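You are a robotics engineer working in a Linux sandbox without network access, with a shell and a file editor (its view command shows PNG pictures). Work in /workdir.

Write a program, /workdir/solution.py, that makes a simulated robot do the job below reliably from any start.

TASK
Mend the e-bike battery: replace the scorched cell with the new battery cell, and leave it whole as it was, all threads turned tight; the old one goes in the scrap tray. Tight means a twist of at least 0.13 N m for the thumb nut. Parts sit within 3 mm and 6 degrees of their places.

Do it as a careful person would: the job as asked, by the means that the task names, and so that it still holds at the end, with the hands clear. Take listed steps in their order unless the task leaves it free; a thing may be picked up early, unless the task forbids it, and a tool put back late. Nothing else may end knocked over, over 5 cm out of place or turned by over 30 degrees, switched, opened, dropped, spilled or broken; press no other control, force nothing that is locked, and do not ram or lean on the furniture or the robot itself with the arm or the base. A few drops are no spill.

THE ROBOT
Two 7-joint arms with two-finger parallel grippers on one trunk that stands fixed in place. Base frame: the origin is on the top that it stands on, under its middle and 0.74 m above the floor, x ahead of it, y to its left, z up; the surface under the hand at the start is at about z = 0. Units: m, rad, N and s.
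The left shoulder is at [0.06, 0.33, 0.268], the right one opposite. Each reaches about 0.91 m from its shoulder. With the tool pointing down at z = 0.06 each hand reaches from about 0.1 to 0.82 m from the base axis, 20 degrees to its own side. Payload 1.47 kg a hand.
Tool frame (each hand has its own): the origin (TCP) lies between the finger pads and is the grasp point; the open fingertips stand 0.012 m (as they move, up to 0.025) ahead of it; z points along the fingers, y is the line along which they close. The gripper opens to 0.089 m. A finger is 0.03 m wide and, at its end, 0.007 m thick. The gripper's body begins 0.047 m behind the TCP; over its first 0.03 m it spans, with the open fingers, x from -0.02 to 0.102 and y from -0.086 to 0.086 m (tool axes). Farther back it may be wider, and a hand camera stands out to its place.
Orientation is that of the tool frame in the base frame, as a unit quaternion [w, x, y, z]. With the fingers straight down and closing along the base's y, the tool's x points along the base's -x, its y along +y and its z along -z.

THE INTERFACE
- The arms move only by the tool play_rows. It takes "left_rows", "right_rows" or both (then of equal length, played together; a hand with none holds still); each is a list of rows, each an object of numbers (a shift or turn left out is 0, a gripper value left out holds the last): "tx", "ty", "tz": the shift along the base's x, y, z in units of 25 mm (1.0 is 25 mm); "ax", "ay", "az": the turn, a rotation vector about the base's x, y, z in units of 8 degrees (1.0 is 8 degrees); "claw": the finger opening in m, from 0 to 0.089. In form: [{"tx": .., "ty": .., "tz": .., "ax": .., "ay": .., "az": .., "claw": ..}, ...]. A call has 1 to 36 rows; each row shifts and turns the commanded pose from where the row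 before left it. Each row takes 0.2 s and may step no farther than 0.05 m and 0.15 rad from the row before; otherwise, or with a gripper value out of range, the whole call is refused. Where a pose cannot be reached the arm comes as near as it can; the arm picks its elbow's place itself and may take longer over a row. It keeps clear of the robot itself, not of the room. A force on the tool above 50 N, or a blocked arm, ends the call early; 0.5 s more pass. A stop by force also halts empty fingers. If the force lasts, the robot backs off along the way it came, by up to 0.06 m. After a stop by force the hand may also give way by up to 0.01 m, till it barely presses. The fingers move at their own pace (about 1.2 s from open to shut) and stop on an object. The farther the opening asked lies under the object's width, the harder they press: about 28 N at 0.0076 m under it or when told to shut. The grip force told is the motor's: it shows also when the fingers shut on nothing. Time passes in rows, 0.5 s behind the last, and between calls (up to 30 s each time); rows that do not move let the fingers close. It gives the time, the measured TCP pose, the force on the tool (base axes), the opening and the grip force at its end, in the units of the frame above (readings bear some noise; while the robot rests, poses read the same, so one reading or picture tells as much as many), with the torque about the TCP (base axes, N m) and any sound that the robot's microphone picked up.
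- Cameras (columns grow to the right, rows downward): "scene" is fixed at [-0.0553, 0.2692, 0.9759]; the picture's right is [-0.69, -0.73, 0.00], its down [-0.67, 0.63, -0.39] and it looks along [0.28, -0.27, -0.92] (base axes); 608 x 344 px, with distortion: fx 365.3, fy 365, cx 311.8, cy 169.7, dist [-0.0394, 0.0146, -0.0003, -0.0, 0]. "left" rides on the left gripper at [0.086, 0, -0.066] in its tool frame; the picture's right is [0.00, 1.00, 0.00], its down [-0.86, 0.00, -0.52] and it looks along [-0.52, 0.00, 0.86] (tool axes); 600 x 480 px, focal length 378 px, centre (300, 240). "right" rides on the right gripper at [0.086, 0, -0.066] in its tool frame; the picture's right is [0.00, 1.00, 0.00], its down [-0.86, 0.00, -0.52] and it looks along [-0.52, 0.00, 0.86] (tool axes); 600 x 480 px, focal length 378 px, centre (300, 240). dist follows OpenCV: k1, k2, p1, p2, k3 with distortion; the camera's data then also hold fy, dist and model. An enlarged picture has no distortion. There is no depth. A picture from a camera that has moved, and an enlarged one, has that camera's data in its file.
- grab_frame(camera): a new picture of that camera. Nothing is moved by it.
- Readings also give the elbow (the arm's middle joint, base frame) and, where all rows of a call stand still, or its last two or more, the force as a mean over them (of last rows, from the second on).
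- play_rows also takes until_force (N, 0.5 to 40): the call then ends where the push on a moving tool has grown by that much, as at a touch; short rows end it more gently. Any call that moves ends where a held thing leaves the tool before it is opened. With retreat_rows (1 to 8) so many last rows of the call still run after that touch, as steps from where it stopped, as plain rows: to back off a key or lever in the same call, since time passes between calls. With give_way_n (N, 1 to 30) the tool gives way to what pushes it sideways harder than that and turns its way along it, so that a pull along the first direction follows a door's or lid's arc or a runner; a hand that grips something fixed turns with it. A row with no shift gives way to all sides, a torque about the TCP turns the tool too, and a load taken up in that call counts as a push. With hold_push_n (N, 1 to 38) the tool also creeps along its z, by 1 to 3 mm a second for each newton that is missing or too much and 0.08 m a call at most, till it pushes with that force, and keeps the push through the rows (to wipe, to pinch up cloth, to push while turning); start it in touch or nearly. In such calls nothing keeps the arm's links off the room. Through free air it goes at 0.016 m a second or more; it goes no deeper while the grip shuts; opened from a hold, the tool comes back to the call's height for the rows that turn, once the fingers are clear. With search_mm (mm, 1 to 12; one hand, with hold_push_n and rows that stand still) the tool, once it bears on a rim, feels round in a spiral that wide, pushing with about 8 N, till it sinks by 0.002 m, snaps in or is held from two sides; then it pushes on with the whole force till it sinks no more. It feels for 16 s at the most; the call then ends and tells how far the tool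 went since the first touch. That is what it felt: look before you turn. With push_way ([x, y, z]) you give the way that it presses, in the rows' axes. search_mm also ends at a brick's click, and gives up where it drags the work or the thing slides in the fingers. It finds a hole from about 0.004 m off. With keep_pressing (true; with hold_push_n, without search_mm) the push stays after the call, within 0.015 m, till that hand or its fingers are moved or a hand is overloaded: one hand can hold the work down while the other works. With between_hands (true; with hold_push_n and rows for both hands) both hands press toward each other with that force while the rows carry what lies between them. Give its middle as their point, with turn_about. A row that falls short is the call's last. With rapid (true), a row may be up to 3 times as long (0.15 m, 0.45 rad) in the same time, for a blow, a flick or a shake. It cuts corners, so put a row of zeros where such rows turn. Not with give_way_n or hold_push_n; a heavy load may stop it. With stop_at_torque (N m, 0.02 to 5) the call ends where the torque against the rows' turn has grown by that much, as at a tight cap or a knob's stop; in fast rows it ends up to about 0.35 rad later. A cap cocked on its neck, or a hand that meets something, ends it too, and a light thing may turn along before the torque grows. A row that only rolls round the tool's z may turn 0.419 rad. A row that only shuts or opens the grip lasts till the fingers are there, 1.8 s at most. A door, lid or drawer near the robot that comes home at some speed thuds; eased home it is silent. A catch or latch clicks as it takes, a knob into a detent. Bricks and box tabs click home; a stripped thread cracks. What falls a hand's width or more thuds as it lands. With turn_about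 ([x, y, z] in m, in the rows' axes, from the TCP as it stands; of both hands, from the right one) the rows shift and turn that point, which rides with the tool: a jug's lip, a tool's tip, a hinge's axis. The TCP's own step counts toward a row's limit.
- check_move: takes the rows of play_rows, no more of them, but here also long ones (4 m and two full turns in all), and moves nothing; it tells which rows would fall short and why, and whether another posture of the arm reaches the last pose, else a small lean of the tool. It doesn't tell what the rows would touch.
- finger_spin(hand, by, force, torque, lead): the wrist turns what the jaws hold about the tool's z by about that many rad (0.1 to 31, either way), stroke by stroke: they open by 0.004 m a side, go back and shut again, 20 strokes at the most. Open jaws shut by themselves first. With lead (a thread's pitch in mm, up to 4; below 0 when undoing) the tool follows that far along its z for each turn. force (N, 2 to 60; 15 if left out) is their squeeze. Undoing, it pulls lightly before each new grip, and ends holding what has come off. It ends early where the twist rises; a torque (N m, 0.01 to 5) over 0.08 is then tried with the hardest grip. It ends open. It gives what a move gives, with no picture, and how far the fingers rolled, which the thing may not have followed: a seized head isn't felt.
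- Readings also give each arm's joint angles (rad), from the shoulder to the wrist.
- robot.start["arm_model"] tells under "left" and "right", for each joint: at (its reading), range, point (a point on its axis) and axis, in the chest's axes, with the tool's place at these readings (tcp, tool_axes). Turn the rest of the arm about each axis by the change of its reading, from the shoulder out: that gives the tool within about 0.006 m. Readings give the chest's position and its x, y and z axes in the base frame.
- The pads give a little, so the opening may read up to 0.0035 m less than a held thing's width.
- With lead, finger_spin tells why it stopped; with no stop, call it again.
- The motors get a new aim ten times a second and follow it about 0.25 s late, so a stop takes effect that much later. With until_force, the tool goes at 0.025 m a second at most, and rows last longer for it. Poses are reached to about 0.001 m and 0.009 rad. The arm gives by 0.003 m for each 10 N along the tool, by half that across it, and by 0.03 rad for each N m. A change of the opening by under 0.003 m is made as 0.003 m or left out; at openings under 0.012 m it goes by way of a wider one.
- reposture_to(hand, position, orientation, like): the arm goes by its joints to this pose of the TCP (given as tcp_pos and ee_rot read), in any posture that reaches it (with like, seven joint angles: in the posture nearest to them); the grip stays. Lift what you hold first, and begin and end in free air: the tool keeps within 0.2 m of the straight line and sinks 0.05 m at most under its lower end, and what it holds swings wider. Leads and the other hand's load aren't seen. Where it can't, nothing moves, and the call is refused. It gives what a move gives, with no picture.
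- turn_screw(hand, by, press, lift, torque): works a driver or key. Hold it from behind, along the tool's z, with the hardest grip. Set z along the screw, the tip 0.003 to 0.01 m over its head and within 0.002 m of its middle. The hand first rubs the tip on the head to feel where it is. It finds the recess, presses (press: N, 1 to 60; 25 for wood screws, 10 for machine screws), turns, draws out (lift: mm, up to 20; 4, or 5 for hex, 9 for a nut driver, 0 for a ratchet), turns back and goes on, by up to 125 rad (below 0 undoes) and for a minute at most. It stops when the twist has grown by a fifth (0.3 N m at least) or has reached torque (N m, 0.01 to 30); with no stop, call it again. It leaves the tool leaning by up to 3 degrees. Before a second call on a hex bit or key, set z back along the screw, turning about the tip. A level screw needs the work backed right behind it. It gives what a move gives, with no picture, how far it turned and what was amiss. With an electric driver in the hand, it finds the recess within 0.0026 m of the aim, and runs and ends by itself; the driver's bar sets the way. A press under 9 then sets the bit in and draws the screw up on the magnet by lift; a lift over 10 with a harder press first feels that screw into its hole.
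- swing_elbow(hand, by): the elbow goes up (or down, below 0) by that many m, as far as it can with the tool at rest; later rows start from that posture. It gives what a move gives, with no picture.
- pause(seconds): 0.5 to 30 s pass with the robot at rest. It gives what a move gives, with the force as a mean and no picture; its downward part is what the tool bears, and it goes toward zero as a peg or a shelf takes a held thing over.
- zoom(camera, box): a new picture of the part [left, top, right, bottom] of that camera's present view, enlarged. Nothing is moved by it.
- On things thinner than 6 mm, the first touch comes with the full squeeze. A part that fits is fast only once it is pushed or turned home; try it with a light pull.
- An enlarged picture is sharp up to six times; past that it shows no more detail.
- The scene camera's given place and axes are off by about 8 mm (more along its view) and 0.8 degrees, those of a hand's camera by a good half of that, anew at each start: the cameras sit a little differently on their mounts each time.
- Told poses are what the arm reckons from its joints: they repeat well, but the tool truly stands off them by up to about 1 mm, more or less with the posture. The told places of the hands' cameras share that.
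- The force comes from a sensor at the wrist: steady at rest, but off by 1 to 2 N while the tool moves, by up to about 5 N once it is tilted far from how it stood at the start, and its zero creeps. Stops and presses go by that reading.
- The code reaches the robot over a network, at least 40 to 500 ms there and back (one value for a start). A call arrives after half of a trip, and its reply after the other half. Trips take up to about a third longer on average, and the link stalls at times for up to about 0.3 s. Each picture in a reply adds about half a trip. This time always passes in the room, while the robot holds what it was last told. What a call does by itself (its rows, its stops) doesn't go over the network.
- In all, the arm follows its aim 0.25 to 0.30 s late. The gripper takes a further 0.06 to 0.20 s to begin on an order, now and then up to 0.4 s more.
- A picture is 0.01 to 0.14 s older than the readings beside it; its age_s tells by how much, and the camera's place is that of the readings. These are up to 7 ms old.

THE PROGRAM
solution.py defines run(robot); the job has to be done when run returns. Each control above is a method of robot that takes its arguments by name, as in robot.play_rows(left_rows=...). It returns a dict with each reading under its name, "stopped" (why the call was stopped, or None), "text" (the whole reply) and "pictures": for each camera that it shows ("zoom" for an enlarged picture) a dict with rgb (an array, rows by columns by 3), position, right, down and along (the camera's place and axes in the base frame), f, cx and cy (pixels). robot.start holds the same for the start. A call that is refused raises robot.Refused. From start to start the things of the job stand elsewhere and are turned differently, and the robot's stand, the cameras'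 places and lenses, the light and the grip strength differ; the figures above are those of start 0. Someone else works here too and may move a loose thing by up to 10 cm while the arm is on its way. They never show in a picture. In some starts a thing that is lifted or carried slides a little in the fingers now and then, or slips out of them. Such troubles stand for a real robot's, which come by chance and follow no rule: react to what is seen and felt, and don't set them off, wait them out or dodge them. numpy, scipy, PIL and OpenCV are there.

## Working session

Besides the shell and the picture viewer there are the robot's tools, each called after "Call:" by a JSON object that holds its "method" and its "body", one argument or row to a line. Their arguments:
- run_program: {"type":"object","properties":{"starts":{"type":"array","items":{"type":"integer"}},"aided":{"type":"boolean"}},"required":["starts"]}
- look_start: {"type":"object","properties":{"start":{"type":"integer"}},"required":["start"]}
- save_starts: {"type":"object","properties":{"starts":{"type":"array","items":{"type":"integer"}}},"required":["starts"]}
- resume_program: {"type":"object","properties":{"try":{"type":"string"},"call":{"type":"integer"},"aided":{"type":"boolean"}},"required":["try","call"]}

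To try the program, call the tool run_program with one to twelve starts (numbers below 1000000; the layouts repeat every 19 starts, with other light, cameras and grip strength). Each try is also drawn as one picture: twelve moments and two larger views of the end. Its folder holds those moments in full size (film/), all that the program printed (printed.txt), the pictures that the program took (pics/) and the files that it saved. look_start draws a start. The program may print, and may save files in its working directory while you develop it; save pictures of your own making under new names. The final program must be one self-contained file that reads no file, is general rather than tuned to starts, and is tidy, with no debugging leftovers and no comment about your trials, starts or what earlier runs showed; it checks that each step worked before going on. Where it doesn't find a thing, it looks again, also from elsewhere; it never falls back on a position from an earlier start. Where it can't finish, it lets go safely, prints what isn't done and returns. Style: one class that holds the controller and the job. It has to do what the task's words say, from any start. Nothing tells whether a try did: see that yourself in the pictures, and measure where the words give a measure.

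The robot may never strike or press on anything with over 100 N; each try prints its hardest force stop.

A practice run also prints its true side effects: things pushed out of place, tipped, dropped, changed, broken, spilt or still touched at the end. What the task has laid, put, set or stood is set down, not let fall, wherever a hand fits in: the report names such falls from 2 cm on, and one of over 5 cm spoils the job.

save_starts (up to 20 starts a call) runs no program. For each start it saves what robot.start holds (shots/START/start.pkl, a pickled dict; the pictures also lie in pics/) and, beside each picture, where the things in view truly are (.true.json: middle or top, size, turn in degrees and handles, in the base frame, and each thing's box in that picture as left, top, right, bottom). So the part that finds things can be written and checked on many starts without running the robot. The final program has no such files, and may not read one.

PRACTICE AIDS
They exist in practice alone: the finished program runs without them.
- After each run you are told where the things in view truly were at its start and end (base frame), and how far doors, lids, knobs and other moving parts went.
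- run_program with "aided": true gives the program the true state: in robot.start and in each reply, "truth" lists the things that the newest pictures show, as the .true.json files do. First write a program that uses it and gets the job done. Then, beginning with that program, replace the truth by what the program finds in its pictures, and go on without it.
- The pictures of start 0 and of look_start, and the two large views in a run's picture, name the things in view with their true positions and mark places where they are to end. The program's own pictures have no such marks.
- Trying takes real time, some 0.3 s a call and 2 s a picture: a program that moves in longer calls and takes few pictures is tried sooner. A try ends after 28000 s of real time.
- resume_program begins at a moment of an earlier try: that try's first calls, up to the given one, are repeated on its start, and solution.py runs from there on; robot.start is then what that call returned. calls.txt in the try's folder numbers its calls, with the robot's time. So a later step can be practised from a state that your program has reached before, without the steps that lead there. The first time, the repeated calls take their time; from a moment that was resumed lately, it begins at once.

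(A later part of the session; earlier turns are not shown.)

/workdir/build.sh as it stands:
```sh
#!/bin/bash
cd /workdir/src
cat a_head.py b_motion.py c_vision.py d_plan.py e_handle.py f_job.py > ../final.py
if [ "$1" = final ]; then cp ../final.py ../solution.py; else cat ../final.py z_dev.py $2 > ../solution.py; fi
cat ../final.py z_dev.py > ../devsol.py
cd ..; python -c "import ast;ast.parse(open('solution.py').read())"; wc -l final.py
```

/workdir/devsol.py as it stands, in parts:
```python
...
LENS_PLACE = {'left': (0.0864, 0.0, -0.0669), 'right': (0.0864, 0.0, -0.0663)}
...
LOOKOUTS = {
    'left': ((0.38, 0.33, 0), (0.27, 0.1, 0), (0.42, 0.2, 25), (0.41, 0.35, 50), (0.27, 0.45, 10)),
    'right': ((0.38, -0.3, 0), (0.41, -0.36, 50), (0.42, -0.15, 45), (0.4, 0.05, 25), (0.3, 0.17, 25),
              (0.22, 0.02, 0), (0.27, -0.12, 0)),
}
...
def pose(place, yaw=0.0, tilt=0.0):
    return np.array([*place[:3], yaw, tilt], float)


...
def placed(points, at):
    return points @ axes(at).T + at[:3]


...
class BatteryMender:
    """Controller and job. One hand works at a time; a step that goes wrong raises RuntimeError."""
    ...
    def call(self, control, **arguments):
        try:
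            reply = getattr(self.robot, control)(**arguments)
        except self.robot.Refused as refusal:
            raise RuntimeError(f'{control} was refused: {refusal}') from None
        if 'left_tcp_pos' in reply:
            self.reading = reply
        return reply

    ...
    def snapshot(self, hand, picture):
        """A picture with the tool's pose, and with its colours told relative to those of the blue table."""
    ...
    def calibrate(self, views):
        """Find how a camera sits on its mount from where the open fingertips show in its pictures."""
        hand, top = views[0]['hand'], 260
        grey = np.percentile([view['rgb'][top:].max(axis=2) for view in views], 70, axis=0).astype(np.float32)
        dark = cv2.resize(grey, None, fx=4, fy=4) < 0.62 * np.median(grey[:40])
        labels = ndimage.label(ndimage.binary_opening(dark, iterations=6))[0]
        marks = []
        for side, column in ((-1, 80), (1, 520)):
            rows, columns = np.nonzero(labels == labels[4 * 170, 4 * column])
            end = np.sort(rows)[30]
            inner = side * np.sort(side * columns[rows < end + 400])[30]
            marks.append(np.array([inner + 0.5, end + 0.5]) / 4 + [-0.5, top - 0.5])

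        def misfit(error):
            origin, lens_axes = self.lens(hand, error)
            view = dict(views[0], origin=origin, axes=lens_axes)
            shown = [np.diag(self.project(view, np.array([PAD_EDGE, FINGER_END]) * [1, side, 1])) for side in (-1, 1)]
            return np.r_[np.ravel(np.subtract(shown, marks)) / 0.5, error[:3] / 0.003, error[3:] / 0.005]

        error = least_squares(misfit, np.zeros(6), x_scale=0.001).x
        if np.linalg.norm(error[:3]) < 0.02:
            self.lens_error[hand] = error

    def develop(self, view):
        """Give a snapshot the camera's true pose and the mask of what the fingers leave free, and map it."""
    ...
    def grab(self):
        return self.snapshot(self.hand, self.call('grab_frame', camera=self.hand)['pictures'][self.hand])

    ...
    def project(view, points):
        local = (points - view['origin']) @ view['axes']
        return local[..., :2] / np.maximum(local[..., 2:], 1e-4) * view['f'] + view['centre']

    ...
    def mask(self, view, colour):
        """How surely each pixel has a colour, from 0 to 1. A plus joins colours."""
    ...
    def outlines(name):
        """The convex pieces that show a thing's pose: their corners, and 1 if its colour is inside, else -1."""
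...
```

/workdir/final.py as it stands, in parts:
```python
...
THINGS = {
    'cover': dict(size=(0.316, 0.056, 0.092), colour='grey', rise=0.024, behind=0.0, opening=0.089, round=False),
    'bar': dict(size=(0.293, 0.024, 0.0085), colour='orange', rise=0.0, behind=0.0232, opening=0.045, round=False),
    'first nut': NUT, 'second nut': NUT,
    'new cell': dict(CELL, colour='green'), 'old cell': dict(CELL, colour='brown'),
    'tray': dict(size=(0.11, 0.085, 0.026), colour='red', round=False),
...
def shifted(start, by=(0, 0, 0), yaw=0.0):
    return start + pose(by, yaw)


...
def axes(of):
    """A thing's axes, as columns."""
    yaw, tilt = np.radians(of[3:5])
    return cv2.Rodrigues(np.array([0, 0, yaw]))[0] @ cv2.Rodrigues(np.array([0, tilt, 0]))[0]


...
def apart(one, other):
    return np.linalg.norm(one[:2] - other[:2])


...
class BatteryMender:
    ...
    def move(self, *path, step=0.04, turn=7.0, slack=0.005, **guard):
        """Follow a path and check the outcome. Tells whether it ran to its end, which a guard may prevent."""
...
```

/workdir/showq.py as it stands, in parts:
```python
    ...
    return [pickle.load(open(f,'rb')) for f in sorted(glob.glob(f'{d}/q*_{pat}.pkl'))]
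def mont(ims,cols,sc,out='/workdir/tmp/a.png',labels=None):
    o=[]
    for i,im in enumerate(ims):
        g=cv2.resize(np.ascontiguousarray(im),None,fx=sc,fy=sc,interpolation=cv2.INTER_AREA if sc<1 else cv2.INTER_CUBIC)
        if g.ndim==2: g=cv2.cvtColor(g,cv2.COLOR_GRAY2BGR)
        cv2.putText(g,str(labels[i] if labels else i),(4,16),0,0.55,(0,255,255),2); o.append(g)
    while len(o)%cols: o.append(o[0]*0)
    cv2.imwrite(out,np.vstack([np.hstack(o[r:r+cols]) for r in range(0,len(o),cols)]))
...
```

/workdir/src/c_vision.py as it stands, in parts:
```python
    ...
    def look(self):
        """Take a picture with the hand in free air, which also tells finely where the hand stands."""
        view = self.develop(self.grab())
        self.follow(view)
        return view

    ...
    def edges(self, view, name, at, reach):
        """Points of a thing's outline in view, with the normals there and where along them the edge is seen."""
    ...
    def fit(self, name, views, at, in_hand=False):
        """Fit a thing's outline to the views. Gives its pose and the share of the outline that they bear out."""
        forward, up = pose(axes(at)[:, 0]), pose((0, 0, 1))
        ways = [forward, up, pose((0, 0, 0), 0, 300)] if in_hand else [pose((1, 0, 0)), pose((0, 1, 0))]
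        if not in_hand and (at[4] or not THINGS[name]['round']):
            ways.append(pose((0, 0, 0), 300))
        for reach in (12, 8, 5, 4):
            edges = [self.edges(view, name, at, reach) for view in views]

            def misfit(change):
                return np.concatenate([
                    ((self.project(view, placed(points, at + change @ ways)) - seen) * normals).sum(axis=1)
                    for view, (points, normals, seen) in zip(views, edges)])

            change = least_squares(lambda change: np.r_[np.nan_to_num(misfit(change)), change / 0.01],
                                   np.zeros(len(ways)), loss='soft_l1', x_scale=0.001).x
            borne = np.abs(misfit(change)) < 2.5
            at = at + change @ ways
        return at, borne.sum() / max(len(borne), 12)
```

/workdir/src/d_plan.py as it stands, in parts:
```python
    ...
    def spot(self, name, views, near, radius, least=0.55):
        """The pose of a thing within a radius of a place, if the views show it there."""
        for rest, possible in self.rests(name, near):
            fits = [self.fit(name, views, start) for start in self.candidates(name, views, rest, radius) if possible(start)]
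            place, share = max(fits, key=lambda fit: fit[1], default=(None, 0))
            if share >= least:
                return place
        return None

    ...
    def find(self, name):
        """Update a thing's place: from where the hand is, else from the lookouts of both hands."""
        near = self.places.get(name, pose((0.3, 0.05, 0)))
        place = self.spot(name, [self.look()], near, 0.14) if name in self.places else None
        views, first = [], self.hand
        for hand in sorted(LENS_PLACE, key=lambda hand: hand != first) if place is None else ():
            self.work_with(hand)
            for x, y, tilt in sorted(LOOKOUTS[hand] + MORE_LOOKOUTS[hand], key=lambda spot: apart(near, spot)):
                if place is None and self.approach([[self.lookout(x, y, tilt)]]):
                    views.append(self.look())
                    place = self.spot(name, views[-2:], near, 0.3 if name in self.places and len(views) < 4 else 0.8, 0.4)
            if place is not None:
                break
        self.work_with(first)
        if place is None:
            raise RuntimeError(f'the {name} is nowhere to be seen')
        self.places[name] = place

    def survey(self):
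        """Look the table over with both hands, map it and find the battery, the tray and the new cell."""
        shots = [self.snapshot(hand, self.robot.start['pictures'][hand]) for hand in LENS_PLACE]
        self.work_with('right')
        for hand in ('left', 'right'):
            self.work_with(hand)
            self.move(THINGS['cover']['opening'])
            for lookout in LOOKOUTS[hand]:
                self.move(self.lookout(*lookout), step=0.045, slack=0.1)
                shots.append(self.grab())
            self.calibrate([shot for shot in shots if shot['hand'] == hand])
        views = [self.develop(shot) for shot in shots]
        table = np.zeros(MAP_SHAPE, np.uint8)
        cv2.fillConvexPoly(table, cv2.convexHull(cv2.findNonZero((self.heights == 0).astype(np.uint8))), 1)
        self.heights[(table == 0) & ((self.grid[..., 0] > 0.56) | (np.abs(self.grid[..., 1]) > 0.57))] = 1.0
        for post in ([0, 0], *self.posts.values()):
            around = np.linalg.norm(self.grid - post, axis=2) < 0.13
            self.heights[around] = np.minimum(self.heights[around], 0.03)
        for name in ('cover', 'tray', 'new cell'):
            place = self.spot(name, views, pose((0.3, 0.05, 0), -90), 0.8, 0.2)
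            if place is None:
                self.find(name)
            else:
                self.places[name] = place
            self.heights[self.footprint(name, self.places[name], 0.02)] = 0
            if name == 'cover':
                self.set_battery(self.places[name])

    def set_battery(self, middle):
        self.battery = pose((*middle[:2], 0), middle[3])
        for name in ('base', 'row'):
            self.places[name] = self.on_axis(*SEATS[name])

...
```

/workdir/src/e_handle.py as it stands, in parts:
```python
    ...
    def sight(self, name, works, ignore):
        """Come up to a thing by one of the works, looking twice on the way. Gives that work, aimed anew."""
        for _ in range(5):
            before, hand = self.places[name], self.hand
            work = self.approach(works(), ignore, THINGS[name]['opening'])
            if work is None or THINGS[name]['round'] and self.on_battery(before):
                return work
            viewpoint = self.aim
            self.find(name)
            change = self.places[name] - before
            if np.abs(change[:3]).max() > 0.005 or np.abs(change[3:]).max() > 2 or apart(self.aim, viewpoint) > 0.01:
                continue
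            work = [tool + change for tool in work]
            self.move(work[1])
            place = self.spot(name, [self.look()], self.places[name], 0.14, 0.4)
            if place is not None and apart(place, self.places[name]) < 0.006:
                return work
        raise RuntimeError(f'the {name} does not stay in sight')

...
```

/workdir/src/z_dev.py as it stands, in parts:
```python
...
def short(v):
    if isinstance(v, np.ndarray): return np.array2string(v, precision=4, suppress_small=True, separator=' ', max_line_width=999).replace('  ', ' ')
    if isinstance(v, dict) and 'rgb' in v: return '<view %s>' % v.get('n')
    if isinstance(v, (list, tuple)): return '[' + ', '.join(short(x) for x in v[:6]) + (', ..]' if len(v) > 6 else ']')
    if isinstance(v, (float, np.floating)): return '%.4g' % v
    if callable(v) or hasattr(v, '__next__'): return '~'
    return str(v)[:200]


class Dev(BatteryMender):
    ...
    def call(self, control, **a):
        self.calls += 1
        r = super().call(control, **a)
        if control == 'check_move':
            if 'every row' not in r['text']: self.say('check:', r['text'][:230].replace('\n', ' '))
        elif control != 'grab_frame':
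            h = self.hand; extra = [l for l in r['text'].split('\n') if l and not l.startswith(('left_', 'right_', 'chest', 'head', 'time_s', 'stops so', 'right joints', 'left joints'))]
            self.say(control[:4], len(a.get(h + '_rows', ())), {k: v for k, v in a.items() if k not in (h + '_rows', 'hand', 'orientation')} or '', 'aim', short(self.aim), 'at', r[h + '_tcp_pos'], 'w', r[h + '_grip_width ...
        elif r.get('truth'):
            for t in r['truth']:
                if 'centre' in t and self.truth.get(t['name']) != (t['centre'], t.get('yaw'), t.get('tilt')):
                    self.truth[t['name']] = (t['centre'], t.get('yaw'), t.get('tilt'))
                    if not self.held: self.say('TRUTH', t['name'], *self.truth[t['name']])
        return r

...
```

```bash
cd /workdir && cut -c1-260 runs/019_start3/log.txt
```

```text
   0    0.0 > survey
   0    0.0  > work_with right
   1    3.7   repo 0 {'position': [0.38, -0.33, 0.38], 'like': [0, -0.5, 0, 2.1, 0, 1.5, 0]} aim [ 0.4607 -0.0487 0.353 -0.   0.  ] at [0.3795, -0.3305, 0.3805] w 0.0889 g 0.0 F [0.1, -0.2, 0.2] J [-0.0, -0.5, 0.0, 2.1, 0.0, 1.6, 0.0] 
   1    3.7  > work_with left
   2    4.7   repo 0 {'position': [0.38, -0.33, 0.38], 'like': [0, -0.5, 0, 2.1, 0, 1.5, 0]} aim [  0.3795  -0.3305  0.3805 -180.1146  0.0001] at [0.3798, -0.3302, 0.3804] w 0.0889 g 0.0 F [0.2, 0.1, 0.0] J [-0.0, -0.5, 0.0, 2.1, 0.0, 1.6, -0.0] 
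   3    5.9   play 2  aim [0.4506 0.3653 0.36  0.1146 0.  ] at [0.4508, 0.365, 0.3605] w 0.0889 g 0.0 F [0.0, 0.0, 0.0] J [-0.9, -0.4, 0.7, 2.0, 0.2, 1.5, 2.8] 
   4   10.0   repo 0 {'position': [0.38, 0.33, 0.38], 'like': [0, -0.5, 0, 2.1, 0, 1.5, 0]} aim [0.4506 0.3653 0.36  0.1146 0.  ] at [0.3802, 0.3302, 0.3802] w 0.0889 g 0.0 F [0.0, 0.1, 0.1] J [-0.0, -0.5, 0.0, 2.1, 0.0, 1.6, -0.0] 
   5   11.0  play 1  aim [  0.3802  0.3302  0.3802 -179.7707  0.1148] at [0.3803, 0.3302, 0.3801] w 0.0889 g 0.0 F [0.2, 0.0, 0.1] J [-0.0, -0.5, 0.0, 2.1, 0.0, 1.6, -0.0] 
   6   11.9  play 1  aim [  0.38  0.33  0.36 -180.   0. ] at [0.3791, 0.3302, 0.3599] w 0.0889 g 0.0 F [0.1, -0.1, 0.0] J [-0.0, -0.5, 0.0, 2.2, 0.0, 1.5, -0.0] 
   7   11.9  TRUTH battery cell [0.136, 0.144, 0.035] -12.0 0
   7   11.9  TRUTH battery cover [0.275, 0.13, 0.06] -90.0 0
   7   11.9  TRUTH battery leaflet [0.462, 0.264, 0.133] -89.0 0
   7   11.9  TRUTH cell block [0.275, 0.46, 0.011] -90.0 0
   7   11.9  TRUTH scrap tray [0.337, -0.177, 0.013] -66.0 0
   8   14.7  play 7  aim [  0.27   0.1    0.36  -227.6026  0.  ] at [0.2692, 0.0993, 0.3602] w 0.0889 g 0.1 F [0.1, 0.2, 0.0] J [0.4, -0.6, 0.3, 2.2, 0.2, 1.6, -0.2] 
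  10   17.0  play 6  aim [  0.42   0.2    0.36  -199.8552  25.  ] at [0.4198, 0.2002, 0.3595] w 0.0889 g 0.0 F [-0.2, 0.2, 0.2] J [0.1, -0.7, 0.2, 2.4, 0.2, 1.0, -0.1] 
  12   19.2  play 5  aim [  0.41   0.35   0.36  -176.7295  50.  ] at [0.4096, 0.3504, 0.3598] w 0.0889 g 0.1 F [-0.8, 1.1, 0.1] J [-0.1, -1.1, 0.0, 2.9, 0.1, 0.5, -0.1] 
  14   21.9  play 7  aim [  0.27   0.45   0.36  -150.2551  10.  ] at [0.2698, 0.4496, 0.3604] w 0.0889 g 0.2 F [-0.4, 0.2, 0.1] J [-0.4, -1.0, -0.1, 2.4, -0.1, 1.5, 0.1] 
  15   21.9  > work_with right
  16   23.9   repo 0 {'position': [0.38, 0.33, 0.38], 'like': [0, -0.5, 0, 2.1, 0, 1.5, 0]} aim [  0.27   0.45   0.36  -150.2551  10.  ] at [0.3803, 0.3289, 0.3798] w 0.0889 g 0.2 F [-0.1, 0.0, 0.1] J [0.0, -0.5, 0.0, 2.1, -0.0, 1.6, 0.0] 
  17   27.1   repo 0 {'position': [0.4076862696907861, 0.45654745303049743, 0.56], 'like': [1.75, -0.1, -2.1, 0.9, 0, 2.25, 0]} aim [  0.3803  0.3289  0.3798 -180.1149  -0.1149] at [0.4073, 0.4556, 0.5608] w 0.0889 g 0.0 F [0.2, -0.2, 0.1] J [1.6, 0.1, -2.1, 1
  18   28.1   repo 0 {'position': [0.38, -0.33, 0.38], 'like': [0, -0.5, 0, 2.1, 0, 1.5, 0]} aim [  0.3797  -0.3302  0.3804 -179.9998  -0.1146] at [0.3797, -0.3302, 0.3805] w 0.0889 g 0.0 F [0.1, -0.1, 0.3] J [-0.0, -0.5, 0.0, 2.1, 0.0, 1.6, -0.0] 
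  19   29.0  play 1  aim [  0.3797  -0.3302  0.3805 -179.9998  -0.1146] at [0.3797, -0.3302, 0.3805] w 0.0889 g 0.1 F [0.2, 0.0, 0.3] J [-0.0, -0.5, 0.0, 2.1, 0.0, 1.6, -0.0] 
  20   30.0  play 1  aim [  0.38   -0.3    0.36  -174.6442  0.  ] at [0.38, -0.2997, 0.3595] w 0.0889 g 0.1 F [0.0, 0.2, 0.5] J [0.0, -0.5, 0.0, 2.1, 0.0, 1.5, -0.0] 
  22   32.7  play 8  aim [  0.41   -0.36   0.36  -184.8991  50.  ] at [0.4105, -0.3597, 0.36] w 0.0889 g 0.0 F [-0.5, 0.1, -0.1] J [-0.1, -1.1, -0.0, 2.9, -0.0, 0.5, 0.0] 
  24   34.8  play 5  aim [  0.42   -0.15   0.36  -153.4349  45.  ] at [0.4211, -0.1494, 0.3596] w 0.0889 g 0.0 F [-0.3, 0.3, 0.3] J [0.4, -0.8, 0.1, 2.7, 0.1, 0.5, -0.1] 
  26   37.7  play 5  aim [  0.4    0.05   0.36  -131.8202  25.  ] at [0.4019, 0.0491, 0.3594] w 0.0889 g 0.1 F [-0.4, 0.2, 0.1] J [0.5, -0.2, 0.3, 2.1, 0.1, 0.9, -0.1] 
  28   40.5  play 4  aim [  0.3   0.17   0.36 -115.641  25.  ] at [0.3013, 0.1694, 0.3597] w 0.0889 g 0.0 F [0.1, 0.1, 0.4] J [0.7, -0.1, 0.4, 1.9, 0.1, 0.9, -0.0] 
  30   42.7  play 4  aim [  0.22   0.02   0.36  -114.5672  0.  ] at [0.2214, 0.0197, 0.3598] w 0.0889 g 0.1 F [0.3, 0.2, -0.1] J [0.7, -0.3, 0.4, 2.0, 0.1, 1.5, -0.1] 
  32   44.7  play 4  aim [  0.27  -0.12  0.36 -135.   0. ] at [0.2708, -0.1205, 0.3598] w 0.0889 g 0.0 F [0.3, 0.0, 0.0] J [0.5, -0.6, 0.2, 2.2, 0.1, 1.5, -0.1] 
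  33   44.7   < fit cover [<view None>, <view None>, <view 7>, <view 9>, <view 11>, <view 13>, ..] [ 0.272  0.13  0.06 -92.   0.  ] = [[ 0.2763  0.1315  0.06  -90.3621  0.  ], 0.6325] 
  33   44.7   < fit cover [<view None>, <view None>, <view 7>, <view 9>, <view 11>, <view 13>, ..] [ 0.408  0.206  0.06 -88.   0.  ] = [[ 0.4065  0.208  0.06  -89.1062  0.  ], 0.1071] 
  33   44.7   < fit cover [<view None>, <view None>, <view 7>, <view 9>, <view 11>, <view 13>, ..] [ 0.404  0.314  0.06 -88.   0.  ] = [[ 0.4   0.307  0.06  -85.1548  0.  ], 0.06097] 
  33   44.7   < fit cover [<view None>, <view None>, <view 7>, <view 9>, <view 11>, <view 13>, ..] [  0.532  0.194  0.06 -100.    0.  ] = [[  0.5257  0.1971  0.06  -101.0501  0.  ], 0.04756] 
  33   44.7   < fit cover [<view None>, <view None>, <view 7>, <view 9>, <view 11>, <view 13>, ..] [  0.5   0.486  0.06 -148.    0.  ] = [[  0.5073  0.4932  0.06  -148.7202  0.  ], 0.1594] 
  33   44.7  < spot cover [<view None>, <view None>, <view 7>, <view 9>, <view 11>, <view 13>, ..] [ 0.3  0.05  0.  -90.   0. ] 0.8 0.2 = [ 0.2763  0.1315  0.06  -90.3621  0.  ] (8.4s)
  33   44.7   < fit tray [<view None>, <view None>, <view 7>, <view 9>, <view 11>, <view 13>, ..] [ 0.336 -0.174  0.013 -68.   0.  ] = [[ 0.3369 -0.1756  0.013 -66.9479  0.  ], 0.7754] 
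  33   44.7   < fit tray [<view None>, <view None>, <view 7>, <view 9>, <view 11>, <view 13>, ..] [ 0.344 -0.21  0.013 -68.   0.  ] = [[ 0.343  -0.1897  0.013 -66.7651  0.  ], 0.3804] 
  33   44.7   < fit tray [<view None>, <view None>, <view 7>, <view 9>, <view 11>, <view 13>, ..] [ 0.316 -0.142  0.013 -56.   0.  ] = [[ 0.3192 -0.1347  0.013 -66.5201  0.  ], 0.2827] 
  33   44.7   < fit tray [<view None>, <view None>, <view 7>, <view 9>, <view 11>, <view 13>, ..] [ 0.504  0.262  0.013 -24.   0.  ] = [[ 0.502  0.265  0.013 -52.001  0.  ], 0.01707] 
  33   44.7   < fit tray [<view None>, <view None>, <view 7>, <view 9>, <view 11>, <view 13>, ..] [  0.5   0.222  0.013 -100.    0.  ] = [[ 0.4911  0.2296  0.013 -98.2305  0.  ], 0.02475] 
  33   44.7  < spot tray [<view None>, <view None>, <view 7>, <view 9>, <view 11>, <view 13>, ..] [ 0.3  0.05  0.  -90.   0. ] 0.8 0.2 = [ 0.3369 -0.1756  0.013 -66.9479  0.  ] (2.7s)
  33   44.7   < fit new cell [<view None>, <view None>, <view 7>, <view 9>, <view 11>, <view 13>, ..] [  0.136  0.146  0.035 -180.    0.  ] = [[  0.1367  0.145   0.035 -180.    0.  ], 0.9152] 
  33   44.7   < fit new cell [<view None>, <view None>, <view 7>, <view 9>, <view 11>, <view 13>, ..] [  0.544  0.254  0.035 -180.    0.  ] = [[  0.5441  0.243   0.035 -180.    0.  ], 0.07015] 
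  33   44.7   < fit new cell [<view None>, <view None>, <view 7>, <view 9>, <view 11>, <view 13>, ..] [  0.524  0.174  0.035 -180.    0.  ] = [[  0.5273  0.1819  0.035 -180.    0.  ], 0.07908] 
  33   44.7   < fit new cell [<view None>, <view None>, <view 7>, <view 9>, <view 11>, <view 13>, ..] [  0.372  -0.178  0.035 -180.    0.  ] = [[  0.3741  -0.1784  0.035 -180.    0.  ], 0.2245] 
  33   44.7   < fit new cell [<view None>, <view None>, <view 7>, <view 9>, <view 11>, <view 13>, ..] [  0.332  -0.194  0.035 -180.    0.  ] = [[  0.3191  -0.1924  0.035 -180.    0.  ], 0.07251] 
  33   44.7  < spot new cell [<view None>, <view None>, <view 7>, <view 9>, <view 11>, <view 13>, ..] [ 0.3  0.05  0.  -90.   0. ] 0.8 0.2 = [  0.1367  0.145   0.035 -180.    0.  ] (2.2s)
  33   44.7 > take_off cover
  33   44.7  > pick cover
  34   61.1   play 1  aim [  0.27  -0.12  0.36 -135.   0. ] at [0.2707, -0.1203, 0.3597] w 0.0889 g 0.0 F [0.2, 0.0, 0.3] J [0.5, -0.6, 0.2, 2.2, 0.1, 1.5, -0.1] 
  34   61.1   > approach ~ [cover, base, row, bar] 0.089
  36   65.3    play 15  aim [ 0.2756  0.0215  0.194 -90.3621  0.  ] at [0.2764, 0.021, 0.1929] w 0.0889 g 0.1 F [0.0, 0.3, 0.1] J [0.7, -0.2, 0.3, 2.3, 0.1, 1.0, -0.6] 
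  36   65.3   < approach = [[ 0.2756  0.0215  0.194 -90.3621  0.  ], [ 0.2763  0.1315  0.194 -90.3621  0.  ], [ 0.2763  0.1315  0.084 -90.3621  0.  ], [ 0.2763  0.1315  0.106 -90.3621  0.  ]] 
  36   65.3   > find cover
  37   65.3     < fit cover [<view 37>] [ 0.2723  0.0635  0.06  -84.    0.  ] = [[ 0.2757  0.0779  0.06  -90.3902  0.  ], 0.6205] 
  37   65.3     < fit cover [<view 37>] [  0.2963  0.1675  0.06  -100.    0.  ] = [[ 0.2764  0.1702  0.06  -90.4253  0.  ], 0.7786] 
  37   65.3    < spot cover [<view 37>] [ 0.2763  0.1315  0.06  -90.3621  0.  ] 0.14 = [ 0.2764  0.1702  0.06  -90.4253  0.  ] (0.8s)
  37   65.3    > work_with right
  37   65.3   > approach ~ [cover, base, row, bar] 0.089
  39   68.6    play 5  aim [ 0.2756  0.0602  0.194 -90.4253  0.  ] at [0.2754, 0.061, 0.1949] w 0.0889 g 0.1 F [-0.1, 0.4, 0.2] J [0.7, -0.0, 0.3, 2.2, 0.0, 1.0, -0.5] 
  39   68.6   < approach = [[ 0.2756  0.0602  0.194 -90.4253  0.  ], [ 0.2764  0.1702  0.194 -90.4253  0.  ], [ 0.2764  0.1702  0.084 -90.4253  0.  ], [ 0.2764  0.1702  0.106 -90.4253  0.  ]] 
  39   68.6   > find cover
  40   68.6     < fit cover [<view 40>] [ 0.2764  0.0502  0.06  -88.    0.  ] = [[ 0.2754  0.0678  0.06  -90.3303  0.  ], 0.6426] 
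  40   68.6     < fit cover [<view 40>] [ 0.2724  0.1582  0.06  -88.    0.  ] = [[ 0.276  0.1646  0.06  -90.3813  0.  ], 0.8362] 
  40   68.6    < spot cover [<view 40>] [ 0.2764  0.1702  0.06  -90.4253  0.  ] 0.14 = [ 0.276  0.1646  0.06  -90.3813  0.  ] (0.8s)
  40   68.6    > work_with right
  40   68.6   > approach ~ [cover, base, row, bar] 0.089
  42   72.1    play 5  aim [ 0.2753  0.0546  0.194 -90.3813  0.  ] at [0.2753, 0.0548, 0.1945] w 0.0889 g 0.1 F [0.4, 0.7, 0.4] J [0.7, -0.1, 0.3, 2.2, 0.0, 1.0, -0.5] 
  42   72.1   < approach = [[ 0.2753  0.0546  0.194 -90.3813  0.  ], [ 0.276  0.1646  0.194 -90.3813  0.  ], [ 0.276  0.1646  0.084 -90.3813  0.  ], [ 0.276  0.1646  0.106 -90.3813  0.  ]] 
  42   72.1   > find cover
  43   72.1     < fit cover [<view 43>] [ 0.276  0.0486  0.06  -88.    0.  ] = [[ 0.2756  0.0754  0.06  -90.3386  0.  ], 0.6502] 
  43   72.1     < fit cover [<view 43>] [ 0.284  0.1566  0.06  -96.    0.  ] = [[ 0.2761  0.1522  0.06  -90.3806  0.  ], 0.8415] 
  43   72.1    < spot cover [<view 43>] [ 0.276  0.1646  0.06  -90.3813  0.  ] 0.14 = [ 0.2761  0.1522  0.06  -90.3806  0.  ] (0.6s)
  43   72.1    > work_with right
  43   72.1   > approach ~ [cover, base, row, bar] 0.089
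  45   75.1    play 5  aim [ 0.2753  0.0422  0.194 -90.3806  0.  ] at [0.2747, 0.0413, 0.1945] w 0.0889 g 0.1 F [0.2, -0.1, 0.1] J [0.7, -0.1, 0.3, 2.2, 0.0, 1.0, -0.6] 
  45   75.1   < approach = [[ 0.2753  0.0422  0.194 -90.3806  0.  ], [ 0.2761  0.1522  0.194 -90.3806  0.  ], [ 0.2761  0.1522  0.084 -90.3806  0.  ], [ 0.2761  0.1522  0.106 -90.3806  0.  ]] 
  45   75.1   > find cover
  46   75.1     < fit cover [<view 46>] [ 0.2761  0.0562  0.06  -88.    0.  ] = [[ 0.2756  0.0787  0.06  -90.346  0.  ], 0.6516] 
  46   75.1     < fit cover [<view 46>] [ 0.2721  0.1642  0.06  -88.    0.  ] = [[ 0.2762  0.165  0.06  -90.4013  0.  ], 0.8153] 
  46   75.1    < spot cover [<view 46>] [ 0.2761  0.1522  0.06  -90.3806  0.  ] 0.14 = [ 0.2762  0.165  0.06  -90.4013  0.  ] (0.6s)
  46   75.1    > work_with right
  46   75.1   > approach ~ [cover, base, row, bar] 0.089
  48   78.1    play 5  aim [ 0.2754  0.055  0.194 -90.4013  0.  ] at [0.2744, 0.0557, 0.1936] w 0.0889 g 0.1 F [0.1, 0.4, -0.1] J [0.7, -0.1, 0.3, 2.2, 0.0, 1.0, -0.5] 
  48   78.1   < approach = [[ 0.2754  0.055  0.194 -90.4013  0.  ], [ 0.2762  0.165  0.194 -90.4013  0.  ], [ 0.2762  0.165  0.084 -90.4013  0.  ], [ 0.2762  0.165  0.106 -90.4013  0.  ]] 
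  48   78.1   > find cover
  49   78.1     < fit cover [<view 49>] [ 0.2762  0.049  0.06  -88.    0.  ] = [[ 0.2753  0.0624  0.06  -90.3306  0.  ], 0.6277] 
  49   78.1     < fit cover [<view 49>] [ 0.2722  0.157  0.06  -88.    0.  ] = [[ 0.2759  0.1577  0.06  -90.3693  0.  ], 0.8371] 
  49   78.1    < spot cover [<view 49>] [ 0.2762  0.165  0.06  -90.4013  0.  ] 0.14 = [ 0.2759  0.1577  0.06  -90.3693  0.  ] (0.7s)
  49   78.1    > work_with right
  49   78.1  < pick RAISED the cover does not stay in sight
  49   78.1 < take_off RAISED the cover does not stay in sight
  49   78.1 END real 61 s lens [-0.0007 -0.0006 -0.0043 -0.0005 0.0007 0.0048]
```

```bash
cd /workdir && cat showq.py | head -40; cat > rep.py <<'EOF'
"""offline access to recorded runs"""
import sys,pickle,glob,os; sys.path.insert(0,'/workdir')
import numpy as np, cv2
from devsol import *
def path(r):
    return r if os.path.isdir(str(r)) else sorted(glob.glob('/workdir/runs/%s*'%r))[0]
def records(r):
    with open(path(r)+'/rec.pkl','rb') as f:
        while True:
            try: yield pickle.load(f)
            except (EOFError,pickle.UnpicklingError): return
class Fake:
    Refused=ValueError
    def __init__(s,start): s.start=start
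def load(r,only=None):
    """mender with calibration, dict of views by call number, truth"""
    it=records(r); S=next(it); m=BatteryMender(Fake(S)); m.carve=lambda v:None
    V={}; shots=[m.snapshot(h,S['pictures'][h]) for h in LENS_PLACE]; n0={'left':0,'right':0}
    for n,(name,a,rep) in enumerate(it,1):
        if isinstance(rep,str): continue
        if 'left_tcp_pos' in rep: m.reading=rep
        if name=='grab_frame':
            h=a['camera']; survey=n0[h]<len(LOOKOUTS[h]); n0[h]+=1
            if survey or only is None or n in only:
                v=m.snapshot(h,rep['pictures'][h]); v['n']=n; v['truth']={t['name']:t for t in rep.get('truth',[])}; V[n]=v
                if survey: shots.append(v)
    for h in LENS_PLACE: m.calibrate([s for s in shots if s['hand']==h])
    for v in list(V.values())+shots[:2]: m.develop(v)
    m.shots=shots
    return m,V
def draw(m,v,items=(),colour=None,gain=1):
    im=v['rgb'][...,::-1].copy() if colour is None else cv2.cvtColor((m.mask(v,colour)*255).astype(np.uint8),cv2.COLOR_GRAY2BGR)
    for name,at in items:
        for corners,sign in m.outlines(name):
            cv2.polylines(im,[(cv2.convexHull(m.project(v,placed(corners,at)).astype(np.float32))*16).clip(-1e6,1e6).astype(np.int32)],True,(0,0,255),1,cv2.LINE_AA,4)
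    cv2.putText(im,str(v.get('n','')),(5,20),0,0.6,(0,255,255),2)
    return im
def mont(ims,cols=3,scale=1,out='/workdir/tmp/a.png'):
    ims=[cv2.resize(i,None,fx=scale,fy=scale,interpolation=cv2.INTER_AREA if scale<1 else cv2.INTER_CUBIC) for i in ims]
    while len(ims)%cols: ims.append(np.zeros_like(ims[0]))
    cv2.imwrite(out,np.vstack([np.hstack(ims[i:i+cols]) for i in range(0,len(ims),cols)]))
EOF
python -c "
from rep import *
m,V=load('019')
c=pose((.275,.13,.06),-90)
mont([draw(m,V[n],[('cover',c)],k) for n in (37,40) for k in (None,'grey','table')],3,0.9)
"
```

```text
import sys,pickle,cv2,numpy as np,glob,os
def loadq(d,pat='*'):
    return [pickle.load(open(f,'rb')) for f in sorted(glob.glob(f'{d}/q*_{pat}.pkl'))]
def mont(ims,cols,sc,out='/workdir/tmp/a.png',labels=None):
    o=[]
    for i,im in enumerate(ims):
        g=cv2.resize(np.ascontiguousarray(im),None,fx=sc,fy=sc,interpolation=cv2.INTER_AREA if sc<1 else cv2.INTER_CUBIC)
        if g.ndim==2: g=cv2.cvtColor(g,cv2.COLOR_GRAY2BGR)
        cv2.putText(g,str(labels[i] if labels else i),(4,16),0,0.55,(0,255,255),2); o.append(g)
    while len(o)%cols: o.append(o[0]*0)
    cv2.imwrite(out,np.vstack([np.hstack(o[r:r+cols]) for r in range(0,len(o),cols)]))
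if __name__=='__main__':
    P=loadq(sys.argv[1],sys.argv[2]); idx=[int(a) for a in sys.argv[5:]] or range(len(P))
    mont([P[i]['rgb'][...,::-1] for i in idx],int(sys.argv[3]),float(sys.argv[4]),labels=list(idx))
```

View /workdir/tmp/a.png

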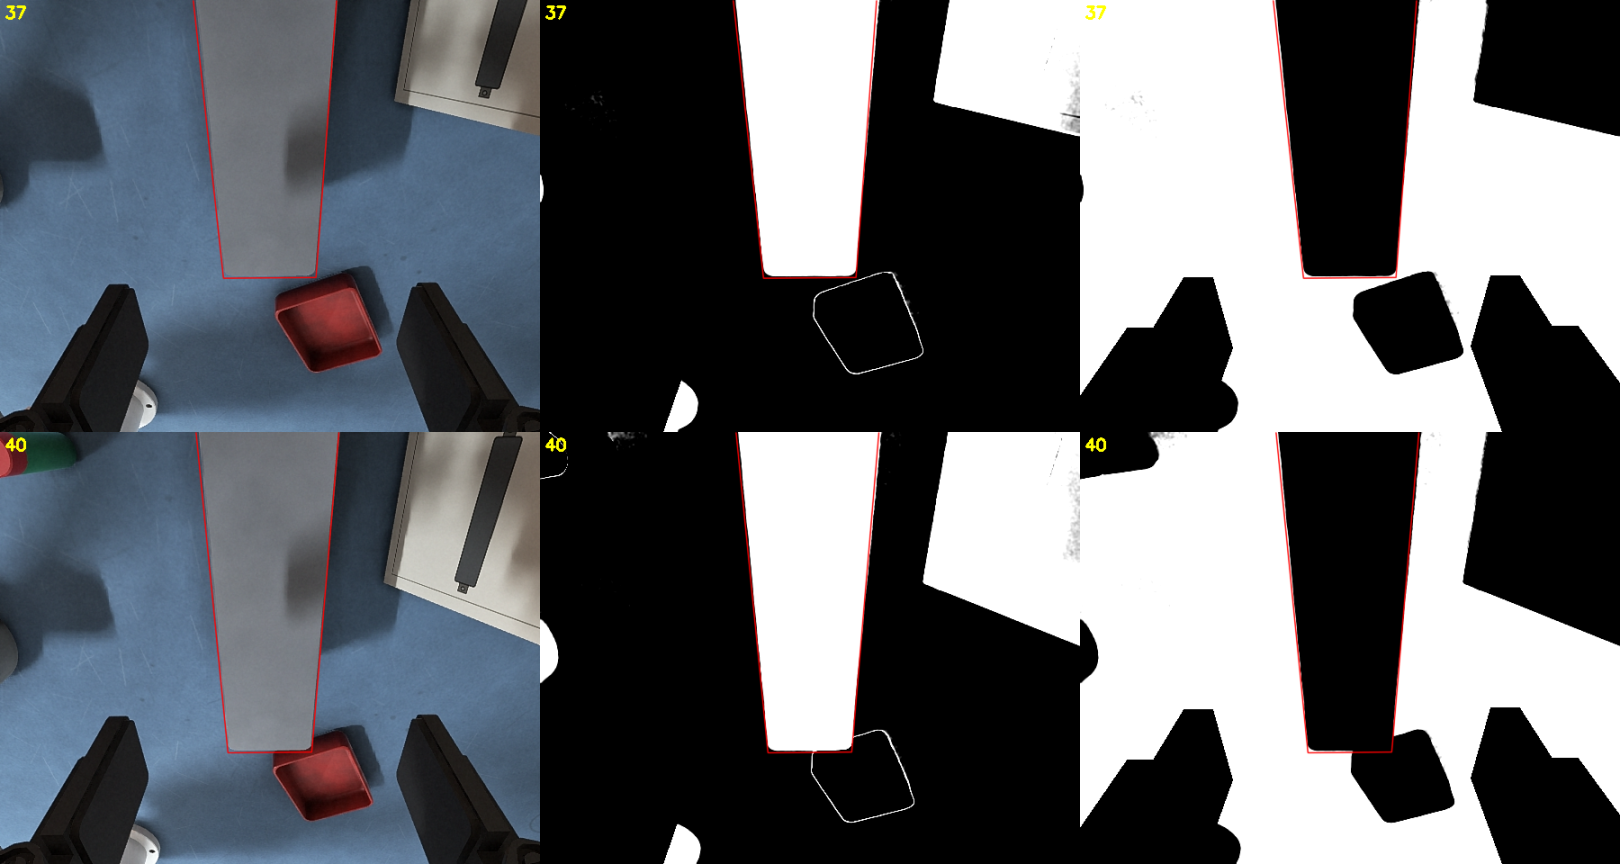

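```bash
cd /workdir && cat showp.py; python - <<'EOF'
import sys; sys.path.insert(0,'.')
import showp,glob,pickle
for d in ('runs/010_start3','runs/011_start3'):
    for f in sorted(glob.glob(d+'/p*.pkl')):
        p=pickle.load(open(f,'rb'))
        print(f, {k:(v if not hasattr(v,'shape') else v.shape if v.size>4 else v.round(3).tolist()) for k,v in p.items() if k in('tag','position','hand')}, list(p.keys()) if f.endswith('000.pkl') else '')
EOF
```

```text
import sys,pickle,cv2,numpy as np,glob,os
def load(d,i):
    return pickle.load(open(f'{d}/p{i:03d}.pkl','rb'))
if __name__=='__main__':
    d=sys.argv[1]; cols=int(sys.argv[2]); sc=float(sys.argv[3]); idx=[int(a) for a in sys.argv[4:]]
    ims=[]
    for i in idx:
        im=load(d,i)[1]['rgb'][...,::-1]; g=np.zeros((480,608,3),np.uint8); g[:min(480,im.shape[0]),:min(608,im.shape[1])]=im[:480,:608]
        g=cv2.resize(g,None,fx=sc,fy=sc,interpolation=cv2.INTER_AREA if sc<1 else cv2.INTER_CUBIC); cv2.putText(g,str(i),(4,16),0,0.6,(0,255,255),2); ims.append(g)
    while len(ims)%cols: ims.append(ims[0]*0)
    cv2.imwrite('/workdir/tmp/a.png',np.vstack([np.hstack(ims[r:r+cols]) for r in range(0,len(ims),cols)]))Traceback (most recent call last):
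  File "<stdin>", line 6, in <module>
AttributeError: 'tuple' object has no attribute 'items'
```

```bash
cd /workdir && python - <<'EOF'
import re
p='src/c_vision.py'; s=open(p).read()
s=s.replace('''        return at, borne.sum() / max(len(borne), 12)
''','''        return at, borne.sum() / max(len(borne), 12)

    def slide(self, name, views, at):
        """Shift a long thing along itself to where the views bear its outline out best."""
        def support(place):
            seen = np.concatenate([self.edges(view, name, place, 9)[2][:, 0] for view in views])
            return np.isfinite(seen).sum() - 5 * np.isnan(seen).sum()

        return max((shifted(at, by * axes(at)[:, 0]) for by in np.arange(-0.1, 0.101, 0.005)), key=support)
''')
open(p,'w').write(s)
p='src/d_plan.py'; s=open(p).read()
s=s.replace('''            place, share = max(fits, key=lambda fit: fit[1], default=(None, 0))
''','''            place, share = max(fits, key=lambda fit: fit[1], default=(None, 0))
            if share and THINGS[name]['size'][0] > 0.2 and len(views) < 3:
                place, share = self.fit(name, views, self.slide(name, views, place))
''')
open(p,'w').write(s)
p='src/e_handle.py'; s=open(p).read()
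s=s.replace('''        self.find(name)
        self.move(pose((*self.places[name][:2], self.aim[2]), high[3]))
''','''        self.look()
        self.move(pose((*self.places[name][:2], self.aim[2]), high[3]))
''')
open(p,'w').write(s)
EOF
./build.sh; python -c "
from rep import *
import time
m,V=load('019')
m.set_battery(pose((.275,.13,0),-90))
for n in (37,40,43,46):
  for d in ((0,0,0,0,0),(.03,.05,0,10,0),(-.03,-.08,0,-10,0)):
    t=time.time(); print(n,m.spot('cover',[V[n]],pose((.275,.13,.06),-90)+d,0.14),time.time()-t)
"
```

```text
988 final.py
37 [  0.2761   0.1314   0.06   -90.3927   0.    ] 0.7964119911193848
37 [  0.2761   0.1314   0.06   -90.3927   0.    ] 0.7948565483093262
37 [  0.2761   0.1314   0.06   -90.3927   0.    ] 0.7213265895843506
40 [  0.2758   0.1319   0.06   -90.3295   0.    ] 0.7366089820861816
40 [  0.2758   0.1319   0.06   -90.3295   0.    ] 0.7427587509155273
40 [  0.2758   0.1319   0.06   -90.3295   0.    ] 0.7043910026550293
43 [  0.2759   0.1317   0.06   -90.3398   0.    ] 0.7463197708129883
43 [  0.2759   0.1317   0.06   -90.3398   0.    ] 0.7934072017669678
43 [  0.2759   0.1317   0.06   -90.3398   0.    ] 0.8117961883544922
46 [  0.2759   0.1315   0.06   -90.3672   0.    ] 0.8232321739196777
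46 [  0.2759   0.1315   0.06   -90.3672   0.    ] 0.9076337814331055
46 [  0.2759   0.1315   0.06   -90.3672   0.    ] 0.8895435333251953
```

```bash
cd /workdir && python - <<'EOF'
p='src/e_handle.py'; s=open(p).read()
s=s.replace('''            place = self.spot(name, [self.look()], self.places[name], 0.14, 0.4)
            if place is not None and apart(place, self.places[name]) < 0.006:
''','''            place, share = self.fit(name, [self.look()], self.places[name])
            if share > 0.4 and apart(place, self.places[name]) < 0.006:
''')
open(p,'w').write(s)
p='src/z_dev.py'; s=open(p).read()
s=s.replace("if isinstance(v, (list, tuple)): return","if isinstance(v, list) and len(v) > 2 and isinstance(v[0], dict): return '<%d views>' % len(v)\n    if isinstance(v, (list, tuple)): return")
s=s.replace("'J', np.round(r[h + '_joint angles'], 1).tolist(), ","'J', str(np.round(r[h + '_joint angles'], 1).tolist()).replace(' ', ''), ")
open(p,'w').write(s)
EOF
./build.sh
cat > lg.sh <<'EOF'
#!/bin/bash
# lg.sh run [from_call] [width]: log without plain moves
f=$(ls -d /workdir/runs/$1* | head -1)/log.txt
awk -v n=${2:-34} '$1>=n || !($1 ~ /^[0-9]+$/)' $f | grep -v ' play .*J \[[-0-9.,]*\] $' | grep -v '> approach\|> work_with\|  repo ' | cut -c1-${3:-200}
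EOF
chmod +x lg.sh
```

```text
988 final.py
```

Call:
{"method": "run_program", "body": {
  "starts": [3],
  "aided": true
}}

```text
start 3: the program ran to its end; ended at 605 s after 273 calls; force stops 0; side effects: pack nut0 is still touched; picture: runs/020_start3/film.png
truly, at the start (base frame, m): battery cell middle [0.136, 0.144, 0.035], turned -12.0 degrees; battery cover middle [0.275, 0.13, 0.06], turned -90.0 degrees; pack scrap top [0.337, -0.177, 0.004], turned -66.0 degrees; battery leaflet middle [0.462, 0.264, 0.133], turned -89.0 degrees; cell block middle [0.275, 0.46, 0.011], turned -90.0 degrees; scrap tray middle [0.337, -0.177, 0.013], turned -66.0 degrees
truly, at the end (base frame, m): 
Stopped because play_rows was refused: row 2 steps farther than a row can; nothing moved. Not done: put the second nut back on; put the first nut back on; put the cover back on
```

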